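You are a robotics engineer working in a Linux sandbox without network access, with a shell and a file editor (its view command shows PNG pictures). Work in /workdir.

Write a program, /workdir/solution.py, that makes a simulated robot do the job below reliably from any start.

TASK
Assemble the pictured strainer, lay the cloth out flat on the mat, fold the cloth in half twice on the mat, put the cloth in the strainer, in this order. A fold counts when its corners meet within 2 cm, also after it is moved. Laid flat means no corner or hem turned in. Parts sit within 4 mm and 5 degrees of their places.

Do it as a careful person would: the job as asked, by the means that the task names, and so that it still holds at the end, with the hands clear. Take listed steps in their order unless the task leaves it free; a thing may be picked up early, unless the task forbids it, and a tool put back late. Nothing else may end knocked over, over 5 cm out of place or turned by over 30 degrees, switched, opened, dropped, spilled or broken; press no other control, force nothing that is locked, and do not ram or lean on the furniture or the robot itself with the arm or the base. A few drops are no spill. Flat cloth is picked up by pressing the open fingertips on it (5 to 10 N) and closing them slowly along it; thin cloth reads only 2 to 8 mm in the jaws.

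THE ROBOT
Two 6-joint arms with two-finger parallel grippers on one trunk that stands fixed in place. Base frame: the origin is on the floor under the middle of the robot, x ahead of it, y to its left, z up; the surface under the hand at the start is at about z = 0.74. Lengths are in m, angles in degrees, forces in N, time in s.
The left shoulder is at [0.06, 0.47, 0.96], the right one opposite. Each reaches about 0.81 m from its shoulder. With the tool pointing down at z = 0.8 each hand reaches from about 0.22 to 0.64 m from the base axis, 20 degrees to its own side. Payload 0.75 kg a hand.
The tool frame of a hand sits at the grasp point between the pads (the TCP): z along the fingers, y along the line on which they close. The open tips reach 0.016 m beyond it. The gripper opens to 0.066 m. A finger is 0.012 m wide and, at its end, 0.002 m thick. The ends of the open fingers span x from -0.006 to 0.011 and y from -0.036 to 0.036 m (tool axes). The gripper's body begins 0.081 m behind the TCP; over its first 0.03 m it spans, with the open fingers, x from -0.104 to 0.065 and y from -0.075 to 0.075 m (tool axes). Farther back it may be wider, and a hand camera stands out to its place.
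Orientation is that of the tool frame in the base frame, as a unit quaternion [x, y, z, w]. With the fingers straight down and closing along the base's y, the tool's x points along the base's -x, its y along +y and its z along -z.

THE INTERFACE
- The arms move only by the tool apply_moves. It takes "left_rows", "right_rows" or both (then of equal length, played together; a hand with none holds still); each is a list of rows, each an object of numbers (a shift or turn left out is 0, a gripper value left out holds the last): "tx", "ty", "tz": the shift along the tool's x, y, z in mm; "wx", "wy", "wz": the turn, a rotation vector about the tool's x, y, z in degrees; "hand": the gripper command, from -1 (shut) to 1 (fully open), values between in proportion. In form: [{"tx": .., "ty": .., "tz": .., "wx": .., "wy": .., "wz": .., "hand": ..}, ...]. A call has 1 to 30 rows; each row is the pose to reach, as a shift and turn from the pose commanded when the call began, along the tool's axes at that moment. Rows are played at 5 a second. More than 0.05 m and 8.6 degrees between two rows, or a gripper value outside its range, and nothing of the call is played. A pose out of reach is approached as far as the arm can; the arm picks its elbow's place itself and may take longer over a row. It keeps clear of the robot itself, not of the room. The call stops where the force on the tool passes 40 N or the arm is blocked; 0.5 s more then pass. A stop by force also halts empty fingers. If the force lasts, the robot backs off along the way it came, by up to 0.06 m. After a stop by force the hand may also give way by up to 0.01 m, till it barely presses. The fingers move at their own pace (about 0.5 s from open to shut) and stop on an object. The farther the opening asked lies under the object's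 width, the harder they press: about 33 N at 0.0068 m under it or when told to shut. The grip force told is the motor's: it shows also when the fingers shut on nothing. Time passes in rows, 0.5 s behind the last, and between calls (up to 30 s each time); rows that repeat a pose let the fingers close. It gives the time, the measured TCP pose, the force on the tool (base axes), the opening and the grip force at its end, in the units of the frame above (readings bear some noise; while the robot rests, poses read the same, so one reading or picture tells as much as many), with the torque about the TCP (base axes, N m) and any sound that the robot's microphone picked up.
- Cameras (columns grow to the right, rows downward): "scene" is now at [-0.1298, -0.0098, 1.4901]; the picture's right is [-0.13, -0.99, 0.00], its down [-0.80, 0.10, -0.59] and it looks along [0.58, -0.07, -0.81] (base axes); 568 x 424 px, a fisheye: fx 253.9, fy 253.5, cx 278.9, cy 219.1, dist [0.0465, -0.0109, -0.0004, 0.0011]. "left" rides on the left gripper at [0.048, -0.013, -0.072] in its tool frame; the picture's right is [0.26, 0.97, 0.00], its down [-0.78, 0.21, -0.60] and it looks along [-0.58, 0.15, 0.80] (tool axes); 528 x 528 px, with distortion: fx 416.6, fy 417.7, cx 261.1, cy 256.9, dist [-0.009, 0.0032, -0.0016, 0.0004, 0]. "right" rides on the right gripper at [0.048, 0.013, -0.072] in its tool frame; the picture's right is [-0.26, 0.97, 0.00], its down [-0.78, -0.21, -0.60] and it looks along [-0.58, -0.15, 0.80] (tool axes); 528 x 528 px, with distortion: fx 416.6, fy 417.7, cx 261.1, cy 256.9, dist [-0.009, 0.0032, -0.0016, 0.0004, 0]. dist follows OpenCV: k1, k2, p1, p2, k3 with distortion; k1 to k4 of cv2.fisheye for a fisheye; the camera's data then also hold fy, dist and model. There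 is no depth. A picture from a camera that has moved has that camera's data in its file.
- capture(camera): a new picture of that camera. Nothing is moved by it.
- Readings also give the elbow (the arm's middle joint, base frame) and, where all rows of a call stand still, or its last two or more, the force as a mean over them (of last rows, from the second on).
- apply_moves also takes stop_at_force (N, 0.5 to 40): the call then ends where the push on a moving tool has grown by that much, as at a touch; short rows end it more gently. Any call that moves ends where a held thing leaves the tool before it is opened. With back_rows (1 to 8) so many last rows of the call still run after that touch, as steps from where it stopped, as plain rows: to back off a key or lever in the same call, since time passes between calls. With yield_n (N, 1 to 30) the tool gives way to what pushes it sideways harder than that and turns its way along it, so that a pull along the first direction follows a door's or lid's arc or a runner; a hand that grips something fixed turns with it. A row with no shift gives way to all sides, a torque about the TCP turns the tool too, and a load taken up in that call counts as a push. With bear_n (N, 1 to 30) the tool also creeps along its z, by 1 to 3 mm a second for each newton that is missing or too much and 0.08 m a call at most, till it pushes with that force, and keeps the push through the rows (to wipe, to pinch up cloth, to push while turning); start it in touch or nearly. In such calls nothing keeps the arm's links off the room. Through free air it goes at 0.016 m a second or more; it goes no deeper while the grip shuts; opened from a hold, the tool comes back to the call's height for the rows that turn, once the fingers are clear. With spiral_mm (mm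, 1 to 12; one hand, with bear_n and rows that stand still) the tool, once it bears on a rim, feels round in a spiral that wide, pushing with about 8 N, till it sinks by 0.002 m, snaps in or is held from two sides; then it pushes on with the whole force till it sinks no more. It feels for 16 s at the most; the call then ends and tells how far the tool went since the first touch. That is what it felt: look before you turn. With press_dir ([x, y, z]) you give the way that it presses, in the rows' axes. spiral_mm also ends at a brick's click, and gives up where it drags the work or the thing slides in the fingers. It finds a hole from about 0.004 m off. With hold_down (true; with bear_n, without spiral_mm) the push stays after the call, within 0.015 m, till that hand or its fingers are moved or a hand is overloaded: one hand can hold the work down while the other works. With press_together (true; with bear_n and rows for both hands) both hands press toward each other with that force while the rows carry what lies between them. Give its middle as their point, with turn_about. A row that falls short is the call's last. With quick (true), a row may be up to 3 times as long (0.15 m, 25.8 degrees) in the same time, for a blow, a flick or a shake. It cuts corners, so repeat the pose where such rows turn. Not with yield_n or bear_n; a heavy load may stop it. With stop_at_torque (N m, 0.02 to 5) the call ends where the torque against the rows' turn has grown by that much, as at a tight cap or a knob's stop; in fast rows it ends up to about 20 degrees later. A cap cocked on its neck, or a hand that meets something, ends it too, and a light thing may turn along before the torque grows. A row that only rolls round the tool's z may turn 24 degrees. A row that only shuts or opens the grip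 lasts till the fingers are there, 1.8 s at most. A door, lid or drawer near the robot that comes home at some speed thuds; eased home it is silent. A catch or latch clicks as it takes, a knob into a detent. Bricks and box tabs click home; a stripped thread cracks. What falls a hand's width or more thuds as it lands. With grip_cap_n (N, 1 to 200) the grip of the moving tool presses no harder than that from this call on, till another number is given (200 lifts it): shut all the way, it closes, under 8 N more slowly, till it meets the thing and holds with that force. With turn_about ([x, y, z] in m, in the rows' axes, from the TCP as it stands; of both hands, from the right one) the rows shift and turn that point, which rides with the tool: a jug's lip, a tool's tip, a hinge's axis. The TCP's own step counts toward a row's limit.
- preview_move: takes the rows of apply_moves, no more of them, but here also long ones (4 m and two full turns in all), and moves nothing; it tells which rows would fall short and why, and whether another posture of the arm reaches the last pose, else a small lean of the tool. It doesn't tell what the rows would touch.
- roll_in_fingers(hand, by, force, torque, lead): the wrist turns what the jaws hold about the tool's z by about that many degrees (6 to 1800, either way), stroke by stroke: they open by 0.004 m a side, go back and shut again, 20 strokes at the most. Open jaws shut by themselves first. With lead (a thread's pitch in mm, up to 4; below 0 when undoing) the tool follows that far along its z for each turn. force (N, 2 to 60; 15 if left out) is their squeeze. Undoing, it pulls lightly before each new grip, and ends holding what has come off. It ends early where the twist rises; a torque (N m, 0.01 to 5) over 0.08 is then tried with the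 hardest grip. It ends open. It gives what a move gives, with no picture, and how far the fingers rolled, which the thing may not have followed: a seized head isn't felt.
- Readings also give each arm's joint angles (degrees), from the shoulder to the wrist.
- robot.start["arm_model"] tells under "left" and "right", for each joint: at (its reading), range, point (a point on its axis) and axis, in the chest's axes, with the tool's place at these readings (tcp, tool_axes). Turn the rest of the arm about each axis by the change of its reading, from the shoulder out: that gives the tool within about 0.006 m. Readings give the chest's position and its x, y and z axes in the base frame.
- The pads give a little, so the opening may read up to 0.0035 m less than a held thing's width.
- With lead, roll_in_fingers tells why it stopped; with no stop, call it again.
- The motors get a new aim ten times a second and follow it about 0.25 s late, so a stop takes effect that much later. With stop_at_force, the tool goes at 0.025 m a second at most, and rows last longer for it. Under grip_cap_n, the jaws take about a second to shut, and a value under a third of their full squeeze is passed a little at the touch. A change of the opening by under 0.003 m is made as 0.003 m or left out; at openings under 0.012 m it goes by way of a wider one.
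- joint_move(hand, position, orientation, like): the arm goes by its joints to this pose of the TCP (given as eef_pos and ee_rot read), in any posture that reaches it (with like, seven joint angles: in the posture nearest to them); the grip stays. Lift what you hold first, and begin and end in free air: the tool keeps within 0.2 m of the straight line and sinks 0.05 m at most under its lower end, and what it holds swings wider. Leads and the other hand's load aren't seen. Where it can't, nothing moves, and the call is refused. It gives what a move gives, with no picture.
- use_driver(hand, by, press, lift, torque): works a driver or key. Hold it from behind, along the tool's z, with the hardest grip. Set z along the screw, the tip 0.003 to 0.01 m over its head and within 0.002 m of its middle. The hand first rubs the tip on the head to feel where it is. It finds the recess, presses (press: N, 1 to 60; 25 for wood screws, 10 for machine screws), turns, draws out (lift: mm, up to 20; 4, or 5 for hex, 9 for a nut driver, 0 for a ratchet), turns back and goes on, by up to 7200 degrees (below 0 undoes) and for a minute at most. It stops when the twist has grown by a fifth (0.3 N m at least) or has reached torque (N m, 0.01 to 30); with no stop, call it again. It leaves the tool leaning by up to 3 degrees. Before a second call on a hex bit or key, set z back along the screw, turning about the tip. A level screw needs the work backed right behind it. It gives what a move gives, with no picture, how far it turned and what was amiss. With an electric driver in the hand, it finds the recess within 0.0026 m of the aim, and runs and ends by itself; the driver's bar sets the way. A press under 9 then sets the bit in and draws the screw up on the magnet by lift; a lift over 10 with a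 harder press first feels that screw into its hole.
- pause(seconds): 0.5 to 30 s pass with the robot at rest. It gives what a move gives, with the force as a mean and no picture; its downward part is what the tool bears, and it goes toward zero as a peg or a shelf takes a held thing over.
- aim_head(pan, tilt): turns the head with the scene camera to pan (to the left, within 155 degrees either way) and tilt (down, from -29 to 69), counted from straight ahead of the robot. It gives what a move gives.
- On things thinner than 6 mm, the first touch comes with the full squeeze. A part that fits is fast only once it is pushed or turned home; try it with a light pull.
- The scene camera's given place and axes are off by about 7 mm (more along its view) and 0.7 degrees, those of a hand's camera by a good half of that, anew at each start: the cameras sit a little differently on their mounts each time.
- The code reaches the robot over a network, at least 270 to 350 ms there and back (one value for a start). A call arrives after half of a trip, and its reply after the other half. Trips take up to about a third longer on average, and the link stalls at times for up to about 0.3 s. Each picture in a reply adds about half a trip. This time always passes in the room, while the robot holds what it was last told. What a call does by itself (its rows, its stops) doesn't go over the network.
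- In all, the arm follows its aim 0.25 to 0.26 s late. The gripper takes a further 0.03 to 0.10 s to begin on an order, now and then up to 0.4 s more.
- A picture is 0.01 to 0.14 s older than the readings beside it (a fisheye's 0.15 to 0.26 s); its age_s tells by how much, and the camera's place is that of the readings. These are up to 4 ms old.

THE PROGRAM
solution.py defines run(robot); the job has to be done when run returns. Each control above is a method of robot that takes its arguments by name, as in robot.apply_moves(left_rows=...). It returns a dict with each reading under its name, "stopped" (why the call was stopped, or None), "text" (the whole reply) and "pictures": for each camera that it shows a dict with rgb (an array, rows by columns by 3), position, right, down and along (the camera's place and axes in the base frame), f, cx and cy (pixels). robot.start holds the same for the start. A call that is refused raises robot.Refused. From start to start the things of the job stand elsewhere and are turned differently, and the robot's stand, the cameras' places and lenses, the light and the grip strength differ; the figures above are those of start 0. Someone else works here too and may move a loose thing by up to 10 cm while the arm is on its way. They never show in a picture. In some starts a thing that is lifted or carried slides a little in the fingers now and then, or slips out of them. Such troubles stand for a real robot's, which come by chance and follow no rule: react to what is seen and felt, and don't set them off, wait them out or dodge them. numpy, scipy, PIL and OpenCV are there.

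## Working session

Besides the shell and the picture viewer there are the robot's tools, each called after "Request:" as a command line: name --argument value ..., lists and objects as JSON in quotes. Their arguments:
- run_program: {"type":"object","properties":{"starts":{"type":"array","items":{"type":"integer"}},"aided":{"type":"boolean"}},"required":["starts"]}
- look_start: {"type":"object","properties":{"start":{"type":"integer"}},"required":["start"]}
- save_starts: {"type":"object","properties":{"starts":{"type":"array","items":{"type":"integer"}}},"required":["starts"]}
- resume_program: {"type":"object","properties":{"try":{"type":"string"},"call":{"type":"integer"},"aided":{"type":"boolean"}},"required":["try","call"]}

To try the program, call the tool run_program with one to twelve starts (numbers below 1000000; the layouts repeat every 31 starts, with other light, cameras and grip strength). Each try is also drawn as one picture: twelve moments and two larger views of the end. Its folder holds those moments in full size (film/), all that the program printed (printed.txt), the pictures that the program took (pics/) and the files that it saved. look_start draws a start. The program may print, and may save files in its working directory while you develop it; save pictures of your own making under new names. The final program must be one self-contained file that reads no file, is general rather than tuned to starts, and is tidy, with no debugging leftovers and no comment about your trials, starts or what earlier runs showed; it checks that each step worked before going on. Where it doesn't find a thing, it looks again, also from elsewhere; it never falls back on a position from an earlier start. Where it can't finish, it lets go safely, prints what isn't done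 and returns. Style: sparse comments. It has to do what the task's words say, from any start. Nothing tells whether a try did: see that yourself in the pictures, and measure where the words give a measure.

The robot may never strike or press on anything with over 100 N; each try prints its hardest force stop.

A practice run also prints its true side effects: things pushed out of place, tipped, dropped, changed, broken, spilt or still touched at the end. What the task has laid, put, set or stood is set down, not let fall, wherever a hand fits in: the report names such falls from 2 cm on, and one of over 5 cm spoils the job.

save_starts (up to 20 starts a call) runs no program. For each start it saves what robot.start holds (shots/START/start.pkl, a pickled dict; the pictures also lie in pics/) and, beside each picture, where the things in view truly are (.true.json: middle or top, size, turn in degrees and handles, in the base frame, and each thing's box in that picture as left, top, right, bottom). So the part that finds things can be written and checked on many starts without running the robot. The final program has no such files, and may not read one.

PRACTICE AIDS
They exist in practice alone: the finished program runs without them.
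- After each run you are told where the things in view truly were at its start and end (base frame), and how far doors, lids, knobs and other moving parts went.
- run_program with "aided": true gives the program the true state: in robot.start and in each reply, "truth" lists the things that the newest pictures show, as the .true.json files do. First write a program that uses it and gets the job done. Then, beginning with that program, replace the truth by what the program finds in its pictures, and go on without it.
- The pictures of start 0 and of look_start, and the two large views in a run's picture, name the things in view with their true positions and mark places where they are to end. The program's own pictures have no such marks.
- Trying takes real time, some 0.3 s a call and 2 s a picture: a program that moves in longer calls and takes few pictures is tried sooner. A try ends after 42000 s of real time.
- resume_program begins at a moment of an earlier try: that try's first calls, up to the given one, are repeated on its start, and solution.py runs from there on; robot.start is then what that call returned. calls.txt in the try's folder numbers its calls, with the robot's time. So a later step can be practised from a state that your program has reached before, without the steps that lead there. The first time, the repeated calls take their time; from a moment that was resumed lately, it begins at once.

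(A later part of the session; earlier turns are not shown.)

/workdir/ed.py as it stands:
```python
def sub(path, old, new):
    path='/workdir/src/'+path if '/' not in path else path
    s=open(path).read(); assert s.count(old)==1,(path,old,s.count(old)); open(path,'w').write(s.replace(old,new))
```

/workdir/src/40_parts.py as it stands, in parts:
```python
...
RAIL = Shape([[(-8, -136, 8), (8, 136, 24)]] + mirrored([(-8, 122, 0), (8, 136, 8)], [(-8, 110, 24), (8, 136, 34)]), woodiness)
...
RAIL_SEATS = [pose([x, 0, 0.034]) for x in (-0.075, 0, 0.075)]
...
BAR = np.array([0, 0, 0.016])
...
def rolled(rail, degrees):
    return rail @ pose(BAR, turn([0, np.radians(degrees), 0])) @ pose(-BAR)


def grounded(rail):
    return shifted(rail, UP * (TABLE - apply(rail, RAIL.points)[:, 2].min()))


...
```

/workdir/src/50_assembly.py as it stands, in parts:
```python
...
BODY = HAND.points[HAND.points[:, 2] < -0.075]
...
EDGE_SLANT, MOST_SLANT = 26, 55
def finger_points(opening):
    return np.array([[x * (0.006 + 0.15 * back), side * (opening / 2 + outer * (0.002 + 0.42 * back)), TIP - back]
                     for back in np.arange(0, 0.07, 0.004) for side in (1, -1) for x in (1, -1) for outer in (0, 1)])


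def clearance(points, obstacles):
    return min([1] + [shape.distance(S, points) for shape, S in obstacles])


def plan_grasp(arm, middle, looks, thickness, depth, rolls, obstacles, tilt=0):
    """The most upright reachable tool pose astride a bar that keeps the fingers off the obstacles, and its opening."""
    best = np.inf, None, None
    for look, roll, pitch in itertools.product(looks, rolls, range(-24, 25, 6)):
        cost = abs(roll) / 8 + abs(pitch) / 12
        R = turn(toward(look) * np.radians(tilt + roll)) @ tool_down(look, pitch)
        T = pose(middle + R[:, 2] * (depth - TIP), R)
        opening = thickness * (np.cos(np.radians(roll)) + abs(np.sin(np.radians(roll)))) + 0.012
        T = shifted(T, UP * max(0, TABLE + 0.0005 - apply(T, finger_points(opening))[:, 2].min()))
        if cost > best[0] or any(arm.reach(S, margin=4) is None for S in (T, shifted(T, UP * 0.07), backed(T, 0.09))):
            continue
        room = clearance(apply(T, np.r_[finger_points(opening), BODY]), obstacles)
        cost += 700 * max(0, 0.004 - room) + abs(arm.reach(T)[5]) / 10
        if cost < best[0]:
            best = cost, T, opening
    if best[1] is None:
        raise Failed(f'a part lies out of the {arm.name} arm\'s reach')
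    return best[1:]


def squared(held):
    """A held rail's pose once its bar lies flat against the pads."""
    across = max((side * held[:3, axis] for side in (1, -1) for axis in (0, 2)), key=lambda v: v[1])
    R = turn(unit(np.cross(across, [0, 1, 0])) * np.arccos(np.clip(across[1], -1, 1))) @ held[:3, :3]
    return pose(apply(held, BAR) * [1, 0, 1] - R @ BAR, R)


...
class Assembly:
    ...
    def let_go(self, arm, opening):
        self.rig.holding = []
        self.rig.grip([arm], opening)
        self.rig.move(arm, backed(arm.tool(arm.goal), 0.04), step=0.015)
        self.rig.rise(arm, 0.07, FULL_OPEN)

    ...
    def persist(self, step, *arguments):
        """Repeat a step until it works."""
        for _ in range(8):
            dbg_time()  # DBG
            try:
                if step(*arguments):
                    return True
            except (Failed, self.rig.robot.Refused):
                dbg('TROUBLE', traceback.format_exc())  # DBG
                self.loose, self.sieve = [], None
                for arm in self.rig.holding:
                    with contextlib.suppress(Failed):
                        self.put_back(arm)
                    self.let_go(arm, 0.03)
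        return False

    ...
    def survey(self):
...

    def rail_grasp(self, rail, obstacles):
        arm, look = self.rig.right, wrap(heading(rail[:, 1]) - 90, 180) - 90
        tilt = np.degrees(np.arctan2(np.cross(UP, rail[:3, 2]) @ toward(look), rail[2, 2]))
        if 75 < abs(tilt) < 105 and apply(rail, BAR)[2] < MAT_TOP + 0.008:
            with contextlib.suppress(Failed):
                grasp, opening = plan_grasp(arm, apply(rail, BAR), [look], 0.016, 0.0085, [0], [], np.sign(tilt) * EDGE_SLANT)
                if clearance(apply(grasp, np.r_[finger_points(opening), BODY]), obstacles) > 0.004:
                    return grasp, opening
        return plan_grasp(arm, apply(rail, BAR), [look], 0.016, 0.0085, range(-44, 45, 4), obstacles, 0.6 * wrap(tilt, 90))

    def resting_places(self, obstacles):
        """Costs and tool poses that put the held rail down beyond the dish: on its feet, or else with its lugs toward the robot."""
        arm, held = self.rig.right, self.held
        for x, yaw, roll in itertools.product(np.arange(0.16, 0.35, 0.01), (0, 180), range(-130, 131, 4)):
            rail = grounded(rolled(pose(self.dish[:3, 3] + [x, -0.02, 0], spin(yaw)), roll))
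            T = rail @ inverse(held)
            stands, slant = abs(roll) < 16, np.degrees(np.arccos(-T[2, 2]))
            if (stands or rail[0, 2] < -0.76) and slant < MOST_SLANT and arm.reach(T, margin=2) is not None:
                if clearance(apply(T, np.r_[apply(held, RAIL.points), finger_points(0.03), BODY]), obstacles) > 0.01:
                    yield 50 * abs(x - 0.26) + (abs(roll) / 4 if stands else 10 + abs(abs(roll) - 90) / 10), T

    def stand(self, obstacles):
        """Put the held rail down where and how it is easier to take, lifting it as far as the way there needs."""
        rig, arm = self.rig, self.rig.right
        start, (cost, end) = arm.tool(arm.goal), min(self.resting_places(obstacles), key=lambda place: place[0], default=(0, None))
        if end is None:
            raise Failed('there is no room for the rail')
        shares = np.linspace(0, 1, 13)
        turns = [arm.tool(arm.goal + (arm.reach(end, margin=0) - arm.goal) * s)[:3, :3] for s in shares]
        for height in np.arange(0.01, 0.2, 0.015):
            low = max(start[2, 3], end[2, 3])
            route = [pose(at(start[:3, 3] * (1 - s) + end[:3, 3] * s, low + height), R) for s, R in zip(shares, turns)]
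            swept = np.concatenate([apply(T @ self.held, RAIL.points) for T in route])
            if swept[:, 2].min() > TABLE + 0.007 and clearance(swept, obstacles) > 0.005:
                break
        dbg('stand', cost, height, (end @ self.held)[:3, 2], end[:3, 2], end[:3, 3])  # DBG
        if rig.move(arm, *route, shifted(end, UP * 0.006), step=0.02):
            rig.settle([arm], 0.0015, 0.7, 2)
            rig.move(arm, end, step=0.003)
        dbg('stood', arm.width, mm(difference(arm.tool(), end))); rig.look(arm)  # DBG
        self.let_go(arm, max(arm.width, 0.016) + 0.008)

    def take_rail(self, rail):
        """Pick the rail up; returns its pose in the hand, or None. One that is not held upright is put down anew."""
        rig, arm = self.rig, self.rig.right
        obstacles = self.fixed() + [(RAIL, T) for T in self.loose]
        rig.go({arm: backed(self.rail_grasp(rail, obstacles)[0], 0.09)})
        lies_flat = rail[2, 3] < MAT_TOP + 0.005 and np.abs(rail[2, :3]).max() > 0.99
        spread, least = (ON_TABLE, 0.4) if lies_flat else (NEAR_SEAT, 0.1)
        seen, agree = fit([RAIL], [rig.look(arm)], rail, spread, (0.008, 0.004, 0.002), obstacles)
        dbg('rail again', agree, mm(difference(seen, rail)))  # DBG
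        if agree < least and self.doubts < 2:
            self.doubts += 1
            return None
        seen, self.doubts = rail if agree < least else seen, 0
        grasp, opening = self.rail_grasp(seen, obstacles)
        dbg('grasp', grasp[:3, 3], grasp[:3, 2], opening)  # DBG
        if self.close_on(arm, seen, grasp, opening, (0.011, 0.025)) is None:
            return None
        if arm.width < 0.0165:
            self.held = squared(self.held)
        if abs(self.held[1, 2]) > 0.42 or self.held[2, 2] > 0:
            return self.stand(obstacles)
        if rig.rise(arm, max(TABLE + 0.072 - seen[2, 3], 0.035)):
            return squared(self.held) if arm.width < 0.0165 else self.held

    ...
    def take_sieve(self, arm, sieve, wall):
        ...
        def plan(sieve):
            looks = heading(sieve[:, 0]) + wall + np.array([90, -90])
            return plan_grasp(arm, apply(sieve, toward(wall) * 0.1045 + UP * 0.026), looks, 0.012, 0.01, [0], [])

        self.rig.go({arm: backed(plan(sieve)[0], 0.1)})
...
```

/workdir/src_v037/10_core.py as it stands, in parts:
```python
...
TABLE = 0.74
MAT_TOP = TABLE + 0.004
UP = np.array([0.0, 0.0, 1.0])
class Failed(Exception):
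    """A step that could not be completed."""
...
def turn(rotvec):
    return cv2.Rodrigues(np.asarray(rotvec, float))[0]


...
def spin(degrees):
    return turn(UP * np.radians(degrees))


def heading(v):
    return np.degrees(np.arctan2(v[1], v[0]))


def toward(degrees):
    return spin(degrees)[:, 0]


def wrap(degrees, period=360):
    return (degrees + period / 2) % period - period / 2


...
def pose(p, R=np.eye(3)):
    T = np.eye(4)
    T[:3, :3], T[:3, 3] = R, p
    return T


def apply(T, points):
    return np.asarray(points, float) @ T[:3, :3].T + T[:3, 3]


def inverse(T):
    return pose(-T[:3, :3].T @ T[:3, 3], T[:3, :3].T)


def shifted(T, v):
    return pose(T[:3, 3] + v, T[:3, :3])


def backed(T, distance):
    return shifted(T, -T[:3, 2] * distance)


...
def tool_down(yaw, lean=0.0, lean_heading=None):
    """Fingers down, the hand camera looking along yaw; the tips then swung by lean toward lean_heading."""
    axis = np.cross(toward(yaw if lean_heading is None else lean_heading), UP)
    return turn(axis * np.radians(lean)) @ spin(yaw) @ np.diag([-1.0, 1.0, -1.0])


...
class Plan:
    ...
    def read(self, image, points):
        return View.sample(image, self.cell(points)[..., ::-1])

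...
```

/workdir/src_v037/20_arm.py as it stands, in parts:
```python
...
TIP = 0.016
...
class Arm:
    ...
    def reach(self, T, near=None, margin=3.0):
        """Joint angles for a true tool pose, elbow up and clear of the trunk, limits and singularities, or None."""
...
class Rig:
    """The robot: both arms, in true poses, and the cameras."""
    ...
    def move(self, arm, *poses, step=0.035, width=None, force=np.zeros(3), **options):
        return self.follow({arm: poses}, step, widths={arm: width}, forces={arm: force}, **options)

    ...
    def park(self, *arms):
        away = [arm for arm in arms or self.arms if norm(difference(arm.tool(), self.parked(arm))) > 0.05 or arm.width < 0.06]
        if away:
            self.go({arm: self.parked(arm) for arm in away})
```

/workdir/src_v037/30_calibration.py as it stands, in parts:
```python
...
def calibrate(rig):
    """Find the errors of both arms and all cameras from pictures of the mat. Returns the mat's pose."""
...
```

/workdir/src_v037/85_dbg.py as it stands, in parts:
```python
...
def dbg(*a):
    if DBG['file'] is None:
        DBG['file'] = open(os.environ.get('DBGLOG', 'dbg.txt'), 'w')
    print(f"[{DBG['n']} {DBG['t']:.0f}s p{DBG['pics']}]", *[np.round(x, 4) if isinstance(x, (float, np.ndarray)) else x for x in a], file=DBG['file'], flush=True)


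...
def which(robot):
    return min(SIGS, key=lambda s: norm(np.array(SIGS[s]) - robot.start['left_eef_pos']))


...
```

```bash
cd /workdir && python3 - <<'E'
from ed import sub
old=open('src/50_assembly.py').read()
a=old.index('def plan_grasp('); b=old.index('def squared(')
old=old[:a]+'''def plan_grasp(arm, middle, looks, thickness, depth, rolls, obstacles, tilt=0):
    """The most upright reachable tool pose astride a bar that keeps the hand off the obstacles, and its opening; or None."""
    best = np.inf, None
    for look, roll, pitch in itertools.product(looks, rolls, range(-24, 25, 6)):
        cost = abs(roll) / 8 + abs(pitch) / 12
        R = turn(toward(look) * np.radians(tilt + roll)) @ tool_down(look, pitch)
        T = pose(middle + R[:, 2] * (depth - TIP), R)
        opening = thickness * (np.cos(np.radians(roll)) + abs(np.sin(np.radians(roll)))) + 0.012
        T = shifted(T, UP * max(0, TABLE + 0.0005 - apply(T, finger_points(opening))[:, 2].min()))
        if cost > best[0] or any(arm.reach(S, margin=4) is None for S in (T, shifted(T, UP * 0.07), backed(T, 0.09))):
            continue
        room = clearance(apply(T, np.r_[finger_points(opening), BODY]), obstacles)
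        cost += 700 * max(0, 0.004 - room) + abs(arm.reach(T)[5]) / 10
        if room > 0 and cost < best[0]:
            best = cost, (T, opening)
    return best[1]


'''+old[b:]
a=old.index('    def rail_grasp('); b=old.index('    def stand(')
old=old[:a]+'''    def rail_grasp(self, rail, obstacles):
        """A grasp on the rail's middle or else on an end; also its opening."""
        look = wrap(heading(rail[:, 1]) - 90, 180) - 90
        tilt = np.degrees(np.arctan2(np.cross(UP, rail[:3, 2]) @ toward(look), rail[2, 2]))
        ways = [(along, range(-44, 45, 4), 0.6 * wrap(tilt, 90)) for along in (0, -0.131, 0.131)]
        if 75 < abs(tilt) < 105 and apply(rail, BAR)[2] < MAT_TOP + 0.008:
            ways.insert(0, (0, [0], np.sign(tilt) * EDGE_SLANT))
        for along, rolls, slant in ways:
            grasp = plan_grasp(self.rig.right, apply(rail, BAR + [0, along, 0]), [look], 0.016, 0.0085, rolls, obstacles, slant)
            if grasp:
                return grasp
        raise Failed('a rail lies out of reach')

    def resting_places(self, obstacles):
        """Costs and tool poses that put the held rail down beyond the dish: on its feet, or else with its lugs toward the robot."""
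        arm, held = self.rig.right, self.held
        for x, swerve, yaw, roll in itertools.product(np.arange(0.16, 0.35, 0.01), (0, -12, -24), (0, 180), range(-130, 131, 4)):
            rail = grounded(rolled(pose(self.dish[:3, 3] + [x, -0.02, 0], spin(yaw + swerve)), roll))
            T, stands = rail @ inverse(held), abs(roll) < 16
            if not (stands or 50 <= roll * (1 if yaw else -1)) or -T[2, 2] < np.cos(np.radians(MOST_SLANT)) or arm.reach(T, margin=4) is None:
                continue
            if clearance(apply(T, np.r_[apply(held, RAIL.points), finger_points(0.03), BODY]), obstacles) > 0.01:
                yield 50 * abs(x - 0.25) + abs(swerve) / 12 + (abs(roll) / 4 if stands else 10 + abs(abs(roll) - 90) / 10), T

'''+old[b:]
open('src/50_assembly.py','w').write(old)
sub('50_assembly.py','''        if abs(self.held[1, 2]) > 0.42 or self.held[2, 2] > 0:''','''        if abs(self.held[1, 2]) > 0.42 or self.held[2, 2] > 0 or abs(self.held[0, 3]) > 0.06:''')
sub('50_assembly.py','''            return plan_grasp(arm, apply(sieve, toward(wall) * 0.1045 + UP * 0.026), looks, 0.012, 0.01, [0], [])
''','''            grasp = plan_grasp(arm, apply(sieve, toward(wall) * 0.1045 + UP * 0.026), looks, 0.012, 0.01, [0], [])
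            if not grasp:
                raise Failed('the sieve stands out of reach')
            return grasp
''')
E
python3 build.py src/90_main.py; python3 dry10.py 2>&1 | cut -c1-150
```

```text
-0.05 0.71 90 0
      grasp [ 0.707 -0.38   0.762] [ 0.339  0.042 -0.94 ] 0.033
      stand 12.0 0.04 [-0.94  -0.    -0.342] [-0. -0. -1.] [ 0.646 -0.395  0.767]
      grasp [ 0.645 -0.395  0.762] [ 0.438  0.    -0.899] 0.028
      stand 5.0 0.1 [ 0.17  -0.036  0.985] [ 0.791 -0.168 -0.588] [ 0.665 -0.392  0.763]
      grasp [ 0.677 -0.396  0.763] [ 0.157  0.073 -0.985] 0.03
   ok after 2 3.5
-0.05 0.71 -90 0
      grasp [ 0.707 -0.38   0.762] [ 0.437 -0.038 -0.899] 0.028
      stand 5.0 0.1 [ 0.17  -0.036  0.985] [ 0.791 -0.168 -0.588] [ 0.665 -0.392  0.763]
      grasp [ 0.677 -0.396  0.763] [ 0.157  0.073 -0.985] 0.03
   ok after 1 2.2
-0.05 0.56 90 0
      grasp [ 0.56  -0.38   0.756] [ 0.  0. -1.] 0.028
      stand 10.4 0.07 [-0.998  0.    -0.07 ] [ 0.07  -0.    -0.998] [ 0.647 -0.395  0.758]
      grasp [ 0.645 -0.395  0.762] [ 0.438  0.    -0.899] 0.028
      stand 5.0 0.1 [ 0.17  -0.036  0.985] [ 0.791 -0.168 -0.588] [ 0.665 -0.392  0.763]
      grasp [ 0.677 -0.396  0.763] [ 0.157  0.073 -0.985] 0.03
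   ok after 2 4.3
-0.05 0.56 -90 0
      grasp [ 0.56  -0.38   0.756] [ 0.  0. -1.] 0.028
      stand 10.4 0.01 [-0.998 -0.    -0.07 ] [ 0.07   0.    -0.998] [ 0.647 -0.395  0.758]
      grasp [ 0.645 -0.395  0.762] [ 0.438  0.    -0.899] 0.028
      stand 5.0 0.1 [ 0.17  -0.036  0.985] [ 0.791 -0.168 -0.588] [ 0.665 -0.392  0.763]
      grasp [ 0.677 -0.396  0.763] [ 0.157  0.073 -0.985] 0.03
   ok after 2 4.0
-0.05 0.534 -28 0
      grasp [ 0.532 -0.512  0.765] [ 0.287  0.105 -0.952] 0.028
      stand 0.5 0.025 [-0.035  0.     0.999] [ 0.035  0.105 -0.994] [ 0.648 -0.527  0.764]
      grasp [ 0.648 -0.395  0.764] [ 0.  0. -1.] 0.028
   ok after 1 3.4
-0.05 0.62 180 0
      grasp [ 0.62  -0.38   0.766] [ 0.  0. -1.] 0.028
   FAILED there is no room for the rail
-0.05 0.76 0 0
      grasp [ 0.755 -0.38   0.765] [ 0.642  0.034 -0.766] 0.035
      stand 1.0 0.01 [ 0.035 -0.     0.999] [ 0.616  0.    -0.788] [ 0.653 -0.395  0.766]
      grasp [ 0.657 -0.395  0.763] [ 0.07   0.    -0.998] 0.029
   ok after 1 2.5
-0.05 0.78 90 0
   FAILED a rail lies out of reach
-0.05 0.44 90 0.05
      grasp [ 0.44  -0.38   0.806] [ 0.  0. -1.] 0.028
      stand 10.4 0.025 [-0.998  0.    -0.07 ] [ 0.07  -0.    -0.998] [ 0.647 -0.395  0.757]
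      grasp [ 0.645 -0.395  0.762] [ 0.438  0.    -0.899] 0.028
      stand 5.0 0.1 [ 0.17  -0.036  0.985] [ 0.791 -0.168 -0.588] [ 0.665 -0.392  0.763]
      grasp [ 0.677 -0.396  0.763] [ 0.157  0.073 -0.985] 0.03
   ok after 2 3.7
-0.05 0.44 -90 0.05
      grasp [ 0.44  -0.38   0.806] [ 0.  0. -1.] 0.028
      stand 10.4 0.01 [-0.998 -0.    -0.07 ] [ 0.07   0.    -0.998] [ 0.647 -0.395  0.757]
      grasp [ 0.645 -0.395  0.762] [ 0.438  0.    -0.899] 0.028
      stand 5.0 0.1 [ 0.17  -0.036  0.985] [ 0.791 -0.168 -0.588] [ 0.665 -0.392  0.763]
      grasp [ 0.677 -0.396  0.763] [ 0.157  0.073 -0.985] 0.03
   ok after 2 3.7
-0.05 0.44 0 0.042
      grasp [ 0.44  -0.38   0.806] [ 0.  0. -1.] 0.028
   ok after 0 0.4
0.1 0.71 90 0
      grasp [ 0.706 -0.231  0.765] [ 0.51   0.168 -0.843] 0.034
      stand 15.0 0.07 [-0.766 -0.    -0.643] [ 0.138 -0.105 -0.985] [ 0.62  -0.244  0.773]
      grasp [ 0.625 -0.245  0.762] [ 0.438  0.    -0.899] 0.028
      stand 4.0 0.1 [0.174 0.    0.985] [ 0.809  0.    -0.588] [ 0.665 -0.245  0.763]
      grasp [ 0.675 -0.246  0.763] [ 0.34   0.105 -0.935] 0.033
   ok after 2 2.7
0.1 0.71 -90 0
      grasp [ 0.706 -0.232  0.764] [ 0.472  0.269 -0.84 ] 0.034
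      stand 4.0 0.115 [ 0.174 -0.     0.985] [ 0.749 -0.309 -0.586] [ 0.662 -0.243  0.763]
      grasp [ 0.675 -0.246  0.763] [ 0.34   0.105 -0.935] 0.033
   ok after 1 2.1
0.1 0.56 90 0
      grasp [ 0.56  -0.23   0.756] [ 0.  0. -1.] 0.028
      stand 11.2 0.07 [-0.978  0.    -0.208] [ 0.208 -0.    -0.978] [ 0.646 -0.245  0.76 ]
      grasp [ 0.645 -0.245  0.762] [ 0.438  0.    -0.899] 0.028
      stand 4.0 0.1 [ 0.174 -0.     0.985] [ 0.809  0.    -0.588] [ 0.665 -0.245  0.763]
      grasp [ 0.675 -0.246  0.763] [ 0.34   0.105 -0.935] 0.033
   ok after 2 3.3
0.1 0.56 -90 0
      grasp [ 0.56  -0.23   0.756] [ 0.  0. -1.] 0.028
      stand 11.2 0.01 [-0.978 -0.    -0.208] [ 0.208  0.    -0.978] [ 0.646 -0.245  0.76 ]
      grasp [ 0.645 -0.245  0.762] [ 0.438  0.    -0.899] 0.028
      stand 4.0 0.1 [0.174 0.    0.985] [ 0.809  0.    -0.588] [ 0.665 -0.245  0.763]
      grasp [ 0.675 -0.246  0.763] [ 0.34   0.105 -0.935] 0.033
   ok after 2 3.2
0.1 0.534 -28 0
      grasp [ 0.532 -0.362  0.765] [ 0.287  0.105 -0.952] 0.028
      stand 0.5 0.025 [-0.035  0.     0.999] [ 0.035  0.105 -0.994] [ 0.648 -0.377  0.764]
      grasp [ 0.646 -0.245  0.763] [ 0.208 -0.    -0.978] 0.031
   ok after 1 3.1
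0.1 0.62 180 0
      grasp [ 0.619 -0.231  0.765] [ 0.069  0.105 -0.992] 0.029
   FAILED there is no room for the rail
0.1 0.76 0 0
      grasp [ 0.762 -0.361  0.765] [ 0.694  0.036 -0.719] 0.035
      stand 2.0 0.01 [ 0.105 -0.     0.995] [ 0.616  0.    -0.788] [ 0.654 -0.376  0.767]
      grasp [ 0.656 -0.246  0.763] [ 0.207  0.105 -0.973] 0.031
   ok after 1 1.8
0.1 0.78 90 0
   FAILED a rail lies out of reach
0.1 0.44 90 0.05
      grasp [ 0.44  -0.23   0.806] [ 0.  0. -1.] 0.028
      stand 11.2 0.025 [-0.978  0.    -0.208] [ 0.208 -0.    -0.978] [ 0.646 -0.245  0.759]
      grasp [ 0.645 -0.245  0.762] [ 0.438  0.    -0.899] 0.028
      stand 4.0 0.1 [0.174 0.    0.985] [ 0.809  0.    -0.588] [ 0.665 -0.245  0.763]
      grasp [ 0.675 -0.246  0.763] [ 0.34   0.105 -0.935] 0.033
   ok after 2 3.4
0.1 0.44 -90 0.05
      grasp [ 0.44  -0.23   0.806] [ 0.  0. -1.] 0.028
      stand 11.2 0.01 [-0.978 -0.    -0.208] [ 0.208  0.    -0.978] [ 0.646 -0.245  0.759]
      grasp [ 0.645 -0.245  0.762] [ 0.438  0.    -0.899] 0.028
      stand 4.0 0.1 [0.174 0.    0.985] [ 0.809  0.    -0.588] [ 0.665 -0.245  0.763]
      grasp [ 0.675 -0.246  0.763] [ 0.34   0.105 -0.935] 0.033
   ok after 2 3.4
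0.1 0.44 0 0.042
      grasp [ 0.44  -0.23   0.806] [ 0.  0. -1.] 0.028
   ok after 0 0.4
```

```bash
cd /workdir && python3 - <<'E'
from ed import sub
sub('50_assembly.py','''            if not (stands or 50 <= roll * (1 if yaw else -1)) or -T[2, 2] < np.cos(np.radians(MOST_SLANT)) or arm.reach(T, margin=4) is None:
                continue
            if clearance(apply(T, np.r_[apply(held, RAIL.points), finger_points(0.03), BODY]), obstacles) > 0.01:
                yield 50 * abs(x - 0.25) + abs(swerve) / 12 + (abs(roll) / 4 if stands else 10 + abs(abs(roll) - 90) / 10), T
''','''            if 16 < abs(roll) < 50 or -T[2, 2] < np.cos(np.radians(MOST_SLANT)) or arm.reach(T, margin=4) is None:
                continue
            if clearance(apply(T, np.r_[apply(held, RAIL.points), finger_points(0.03), BODY]), obstacles) > 0.01:
                cost = abs(roll) / 4 if stands else abs(abs(roll) - 90) / 10 + (10 if rail[0, 2] < 0 else 20)
                yield cost + 50 * abs(x - 0.25) + abs(swerve) / 12, T
''')
sub('50_assembly.py','for _ in range(8):','for _ in range(10):')
E
cat > exp/e3.py <<'E'


def run(robot):
    rig = Rig(robot)
    mat = calibrate(rig)
    work = Assembly(rig, mat)
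    for seat in RAIL_SEATS[:2]:
        work.persist(work.set_rail, seat)
    if which(robot) not in (8, 10):
        for k in range(3):
            if not work.loose:
                work.survey()
            held = work.take_rail(work.loose.pop(0))
            if held is not None:
                T = grounded(rolled(pose(work.dish[:3, 3] + [0.27, -0.02, 0]), -42)) @ inverse(held)
                if T[2, 2] > -0.6:
                    T = grounded(rolled(pose(work.dish[:3, 3] + [0.27, -0.02, 0]), -30)) @ inverse(held)
                rig.move(rig.right, shifted(T, UP * 0.03), T, step=0.015)
                work.let_go(rig.right, 0.04)
                dbg('TOPPLED')
                break
    dbg('RESULT', work.persist(work.set_rail, RAIL_SEATS[2]))
    rig.park()
E
python3 build.py exp/e3.py; sed -n '/def restore/,$p' src/85_dbg.py | cut -c1-220; cat build.py
```

```text
def restore(robot):
    import zlib, base64
    states = pickle.loads(zlib.decompress(base64.b64decode(STATES)))
    st = states[min(states, key=lambda k: abs(k - robot.start['time_s']))] if robot.start['time_s'] else states[-1 - which(robot)]
    rig = Rig.__new__(Rig)
    rig.robot, rig.stopped, rig.holding = robot, None, []
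    rig.left, rig.right = rig.arms = Arm.__new__(Arm), Arm.__new__(Arm)
    rig.scene_error, rig.scene_balance = st['scene']
    for arm, name in zip(rig.arms, ('left', 'right')):
        arm.lens = (np.array([417., 417.]), np.array([261., 257.]))
        arm.__dict__.update(st['arms'][name])
    rig.rest(0.5)
    for arm in rig.arms:
        arm.goal, arm.lost = arm.q, True
    DBG['truth'] = {**st['truth'], **DBG['truth']}
    dbg('restored', st['start'])
    note('cal', mat=st['mat'], cams={a.name: (a.balance, a.fingers) for a in rig.arms} | {'scene': (rig.scene_balance, None)}, true_mat=np.array(truth('mat')[0]['top']))
    return rig, st['mat'], st['sieve']



def dbg_cloth(tag, work, pairs=None):
    if not truth('cloth'):
        return
    c = true_corners(work.mat)
    DBG['corners'] = c
    if pairs is None:
        return show(tag, work.mat)
    dbg(tag, 'open', truth('cloth')[0]['lies_open'], 'gaps', [(mm(c[a] - c[b]).round().astype(int).tolist(), int(round((c[a, 2] - MAT_TOP) * 1000))) for a, b in pairs],
        'most', int(1000 * norm(c[:, None] - c[None]).max()), mm(c - [0, work.mat[1, 3], MAT_TOP]).round().astype(int).tolist())


def dbg_ids(work, p, count=1):
    return np.argsort(norm(true_corners(work.mat)[:, :2] - p[:2]))[:count].tolist() if truth('cloth') else [0] * count


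def dbg_off(work, p):
    return int(1000 * norm(true_corners(work.mat)[:, :2] - p[:2]).min()) if truth('cloth') else -1


def dbg_widths(work):
    return [round(arm.width * 1000, 1) for arm in work.rig.arms]


class Overtime(Exception):
    pass


def dbg_time():
    if DBG['t'] > DBG['limit'] or os.path.exists('/workdir/STOP'):
        raise Overtime


def dbg_pairs(work, crease, closing):
    """Each corner on one side of the crease with the corner nearest to its mirror image."""
    if not truth('cloth'):
        return []
    c, n = true_corners(work.mat), toward(closing)
    side = (c - crease) @ n
    order = np.argsort(side)
    mirror = c - 2 * side[:, None] * n
    a, b = order[:2]; p, q = order[2:]
    return [(a, p), (b, q)] if norm(mirror[a] - c[p]) + norm(mirror[b] - c[q]) < norm(mirror[a] - c[q]) + norm(mirror[b] - c[p]) else [(a, q), (b, p)]


def dbg_flat(work):
    c = true_corners(work.mat)
    return truth('cloth')[0]['lies_open'] >= 0.94 and norm(c - np.roll(c, -1, 0)).min() > 0.244 and np.ptp(norm(c - np.roll(c, -1, 0))) < 0.025


def dbg_mark(work, quad):
    if truth('cloth'):
        nl, nr, fr, fl = [dbg_ids(work, p)[0] for p in quad]
        DBG['zed'] = (nr, fr), (nl, fl)
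        dbg_cloth('marked', work)


def dbg_layers(tag, work):
    """Held pair, free pair (top minus bottom), held minus free, heights from the bottom layer up."""
    if not truth('cloth') or not DBG['zed']:
        return dbg('Z', tag, dbg_widths(work))
    c = true_corners(work.mat)
    (hb, ht), (fb, ft) = DBG['zed']
    i = lambda v: np.round(np.asarray(v) * 1000).astype(int).tolist()
    held, free = (c[hb] + c[ht]) / 2, (c[fb] + c[ft]) / 2
    dbg('Z', tag, 'held', i(c[ht] - c[hb]), 'free', i(c[ft] - c[fb]), 'h-f', i(held - free), 'h', i(held[:2] - [work.middle[0] - MAT_HALF, work.middle[1]]),
        'z', i(c[[fb, ft, ht, hb], 2] - MAT_TOP), 'most', int(1000 * norm(c[:, None] - c[None]).max()), dbg_widths(work))


def dbg_trouble(step):
    def run(*a):
        try:
            return step(*a)
        except Overtime:
            raise
        except Exception as e:
            dbg('TROUBLE', repr(e), [f.name for f in traceback.extract_tb(e.__traceback__)][1:])
            raise
    return run


def dbg_lower_tip(arm):
    return round(1000 * (apply(arm.tool(), [[0, y * (arm.width / 2 + 0.002), TIP] for y in (1, -1)])[:, 2].min() - TABLE), 1)


def dbg_keep(rig, mat, sieve):
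    dbg('ASSEMBLED')
    if not os.environ.get('DBGLOG'):
        pickle.dump((DBG['t'], dict(start=which(rig.robot), scene=(rig.scene_error, rig.scene_balance), arms={a.name: dict(a.__dict__) for a in rig.arms},
                                    mat=mat, sieve=sieve, truth=DBG['truth'])), open('state.pkl', 'wb'))
    note('cal', mat=mat, cams={a.name: (a.balance, a.fingers) for a in rig.arms} | {'scene': (rig.scene_balance, None)}, true_mat=truth('mat') and np.array(truth('mat')[0]['top']))
"""build.py MAIN [final | RUN:CALL...]: concatenates src/ with the given main into solution.py; starts embed stored calibrations"""
import sys,glob,re,pickle,zlib,base64
main=sys.argv[1]; final=sys.argv[2:]==['final']
parts=[f for f in sorted(glob.glob('/workdir/src/[0-8]*.py')) if not(final and 'dbg' in f)]+main.split('+')
s=''.join(open(f).read() for f in parts)
if final: s=''.join(l for l in s.splitlines(True) if not l.rstrip().endswith('# DBG')); s=re.sub(r'\n{4,}','\n\n\n',s).rstrip()+'\n'
else:
    states={}
    for spec in sys.argv[2:]:
        if spec=='fresh':
            for g in glob.glob('/workdir/state/*.pkl'):
                st=pickle.load(open(g,'rb'))[1]; states[-1-st['start']]=dict(st,truth={'mat':st['truth']['mat']})
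            continue
        run,call=spec.split(':'); t=[float(l.split()[1]) for l in open(f'/workdir/runs/{run}/calls.txt') if l.split()[0]==call][0]
        states[t]=pickle.load(open(f"/workdir/state/{re.search(r'start([0-9]+)',run)[1]}.pkl",'rb'))[1]
    s+='\n\nrun = recorded(run)\nSTATES = '+repr(base64.b64encode(zlib.compress(pickle.dumps(states))).decode())+'\n'
open('/workdir/solution.py','w').write(s); compile(s,'solution.py','exec')
```

Request:
run_program --starts '[8,10,1,3,12,5]' --aided true

```text
start 8: the program ran to its end; ended at 248 s after 148 calls; force stops 0; side effects: none; picture: runs/038_start8/film.png
truly, at the start (base frame, m): bearer rail middle [0.551, -0.399, 0.757], turned -88.0 degrees; bearer rail middle [0.601, -0.373, 0.757], turned -92.0 degrees; bearer rail middle [0.677, -0.373, 0.757], turned -80.0 degrees; strainer middle [0.381, 0.253, 0.758], turned -94.0 degrees; cloth middle [0.566, 0.271, 0.756], its own corners [[0.646, 0.341, 0.741], [0.645, 0.252, 0.747], [0.518, 0.185, 0.741], [0.494, 0.319, 0.783]], 31% lying open; mat top [0.453, -0.05, 0.744], turned 90.0 degrees; strain sieve top [0.381, 0.253, 0.751], turned -94.0 degrees; stoneware dish middle [0.398, -0.375, 0.765], turned -90.0 degrees
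truly, at the end (base frame, m): bearer rail middle [0.323, -0.375, 0.791], turned -90.0 degrees; bearer rail middle [0.399, -0.375, 0.791], turned -90.0 degrees; bearer rail middle [0.472, -0.374, 0.791], turned -90.0 degrees; strainer middle [0.381, 0.253, 0.758], turned -94.0 degrees; cloth middle [0.566, 0.271, 0.756], its own corners [[0.646, 0.341, 0.741], [0.645, 0.252, 0.747], [0.518, 0.185, 0.741], [0.494, 0.319, 0.783]], 31% lying open; mat top [0.453, -0.05, 0.744], turned 90.0 degrees; strain sieve top [0.381, 0.253, 0.751], turned -94.0 degrees; stoneware dish middle [0.398, -0.375, 0.765], turned -90.0 degrees

start 10: the program ran to its end; ended at 226 s after 135 calls; force stops 0; side effects: none; picture: runs/038_start10/film.png
truly, at the start (base frame, m): bearer rail middle [0.553, -0.378, 0.757], turned -89.0 degrees; bearer rail middle [0.626, -0.403, 0.757], turned -81.0 degrees; bearer rail middle [0.718, -0.412, 0.757], turned 87.0 degrees; strainer middle [0.389, 0.314, 0.758], turned 0.0 degrees; cloth middle [0.626, 0.264, 0.758], its own corners [[0.682, 0.347, 0.741], [0.649, 0.247, 0.741], [0.588, 0.17, 0.761], [0.64, 0.342, 0.743]], 25% lying open; mat top [0.453, -0.05, 0.744], turned 90.0 degrees; strain sieve top [0.389, 0.314, 0.751], turned 0.0 degrees
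truly, at the end (base frame, m): bearer rail middle [0.323, -0.375, 0.791], turned -90.0 degrees; bearer rail middle [0.398, -0.375, 0.791], turned -90.0 degrees; bearer rail middle [0.473, -0.374, 0.791], turned 90.0 degrees; strainer middle [0.389, 0.314, 0.758], turned 0.0 degrees; cloth middle [0.626, 0.264, 0.758], its own corners [[0.682, 0.347, 0.741], [0.649, 0.247, 0.741], [0.588, 0.17, 0.761], [0.64, 0.342, 0.743]], 25% lying open; mat top [0.453, -0.05, 0.744], turned 90.0 degrees; strain sieve top [0.389, 0.314, 0.751], turned 0.0 degrees; stoneware dish middle [0.398, -0.375, 0.765], turned -90.0 degrees

start 1: the program ran to its end; ended at 748 s after 370 calls; force stops 0; side effects: none; picture: runs/038_start1/film.png
truly, at the start (base frame, m): bearer rail middle [0.558, -0.252, 0.757], turned -96.0 degrees; bearer rail middle [0.716, -0.315, 0.757], turned -87.0 degrees; bearer rail middle [0.633, -0.25, 0.757], turned -81.0 degrees; strainer middle [0.381, 0.395, 0.758], turned -84.0 degrees; cloth middle [0.584, 0.402, 0.755], its own corners [[0.677, 0.468, 0.742], [0.644, 0.372, 0.741], [0.53, 0.336, 0.741], [0.572, 0.469, 0.774]], 31% lying open; mat top [0.453, 0.1, 0.744], turned 90.0 degrees; strain sieve top [0.381, 0.395, 0.751], turned -84.0 degrees
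truly, at the end (base frame, m): bearer rail middle [0.302, -0.225, 0.791], turned -92.0 degrees; bearer rail middle [0.624, -0.247, 0.748], turned -90.0 degrees; bearer rail middle [0.376, -0.23, 0.791], turned -91.0 degrees; strainer middle [0.381, 0.395, 0.758], turned -84.0 degrees; cloth middle [0.584, 0.402, 0.755], its own corners [[0.677, 0.468, 0.742], [0.644, 0.372, 0.741], [0.53, 0.336, 0.741], [0.572, 0.469, 0.774]], 31% lying open; mat top [0.453, 0.1, 0.744], turned 90.0 degrees; strain sieve top [0.381, 0.395, 0.751], turned -84.0 degrees; stoneware dish middle [0.376, -0.228, 0.765], turned -92.0 degrees

start 3: the program ran to its end; ended at 797 s after 385 calls; force stops 0; side effects: none; picture: runs/038_start3/film.png
truly, at the start (base frame, m): bearer rail middle [0.552, -0.363, 0.757], turned -89.0 degrees; bearer rail middle [0.601, -0.381, 0.757], turned -90.0 degrees; bearer rail middle [0.692, -0.368, 0.757], turned -91.0 degrees; strainer middle [0.378, 0.307, 0.758], turned 7.0 degrees; cloth middle [0.599, 0.244, 0.757], its own corners [[0.668, 0.329, 0.741], [0.64, 0.242, 0.741], [0.576, 0.154, 0.741], [0.602, 0.232, 0.781]], 29% lying open; mat top [0.453, -0.05, 0.744], turned 90.0 degrees; strain sieve top [0.378, 0.307, 0.751], turned 7.0 degrees
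truly, at the end (base frame, m): bearer rail middle [0.284, -0.374, 0.791], turned -91.0 degrees; bearer rail middle [0.358, -0.375, 0.791], turned -91.0 degrees; bearer rail middle [0.664, -0.399, 0.748], turned 78.0 degrees; strainer middle [0.378, 0.307, 0.758], turned 7.0 degrees; cloth middle [0.599, 0.244, 0.757], its own corners [[0.668, 0.329, 0.741], [0.64, 0.242, 0.741], [0.576, 0.154, 0.741], [0.602, 0.232, 0.781]], 29% lying open; mat top [0.453, -0.05, 0.744], turned 90.0 degrees; strain sieve top [0.378, 0.307, 0.751], turned 7.0 degrees; stoneware dish middle [0.358, -0.376, 0.765], turned -91.0 degrees

start 12: the program ran to its end; ended at 525 s after 284 calls; force stops 0; side effects: none; picture: runs/038_start12/film.png
truly, at the start (base frame, m): bearer rail middle [0.56, -0.265, 0.757], turned -93.0 degrees; bearer rail middle [0.609, -0.264, 0.757], turned -89.0 degrees; bearer rail middle [0.651, -0.279, 0.757], turned -91.0 degrees; strainer middle [0.383, 0.339, 0.758], turned -87.0 degrees; cloth middle [0.575, 0.386, 0.759], its own corners [[0.629, 0.476, 0.741], [0.616, 0.379, 0.741], [0.563, 0.301, 0.741], [0.611, 0.422, 0.762]], 26% lying open; mat top [0.453, 0.05, 0.744], turned 90.0 degrees; strain sieve top [0.383, 0.339, 0.751], turned -87.0 degrees; stoneware dish middle [0.398, -0.275, 0.765], turned -90.0 degrees
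truly, at the end (base frame, m): bearer rail middle [0.323, -0.275, 0.791], turned -90.0 degrees; bearer rail middle [0.397, -0.276, 0.791], turned -90.0 degrees; bearer rail middle [0.75, -0.279, 0.748], turned -74.0 degrees; strainer middle [0.383, 0.339, 0.758], turned -87.0 degrees; cloth middle [0.575, 0.386, 0.759], its own corners [[0.629, 0.476, 0.741], [0.616, 0.379, 0.741], [0.563, 0.301, 0.741], [0.611, 0.422, 0.762]], 26% lying open; mat top [0.453, 0.05, 0.744], turned 90.0 degrees; strain sieve top [0.383, 0.339, 0.751], turned -87.0 degrees; stoneware dish middle [0.398, -0.275, 0.765], turned -90.0 degrees

start 5: the program ran to its end; ended at 365 s after 194 calls; force stops 0; side effects: none; picture: runs/038_start5/film.png
truly, at the start (base frame, m): bearer rail middle [0.554, -0.361, 0.757], turned -89.0 degrees; bearer rail middle [0.635, -0.387, 0.757], turned -93.0 degrees; bearer rail middle [0.71, -0.41, 0.757], turned 96.0 degrees; strainer middle [0.372, 0.295, 0.758], turned -94.0 degrees; cloth middle [0.617, 0.239, 0.763], its own corners [[0.661, 0.328, 0.741], [0.643, 0.229, 0.741], [0.601, 0.123, 0.746], [0.646, 0.312, 0.765]], 22% lying open; mat top [0.453, -0.05, 0.744], turned 90.0 degrees; strain sieve top [0.372, 0.295, 0.751], turned -94.0 degrees; stoneware dish middle [0.398, -0.375, 0.765], turned -90.0 degrees
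truly, at the end (base frame, m): bearer rail middle [0.313, -0.375, 0.791], turned -90.0 degrees; bearer rail middle [0.387, -0.374, 0.791], turned -90.0 degrees; bearer rail middle [0.463, -0.374, 0.791], turned -90.0 degrees; strainer middle [0.372, 0.295, 0.758], turned -94.0 degrees; cloth middle [0.617, 0.239, 0.763], its own corners [[0.661, 0.328, 0.741], [0.643, 0.229, 0.741], [0.601, 0.123, 0.746], [0.646, 0.312, 0.765]], 22% lying open; mat top [0.453, -0.05, 0.744], turned 90.0 degrees; strain sieve top [0.372, 0.295, 0.751], turned -94.0 degrees; stoneware dish middle [0.388, -0.375, 0.765], turned -90.0 degrees
```

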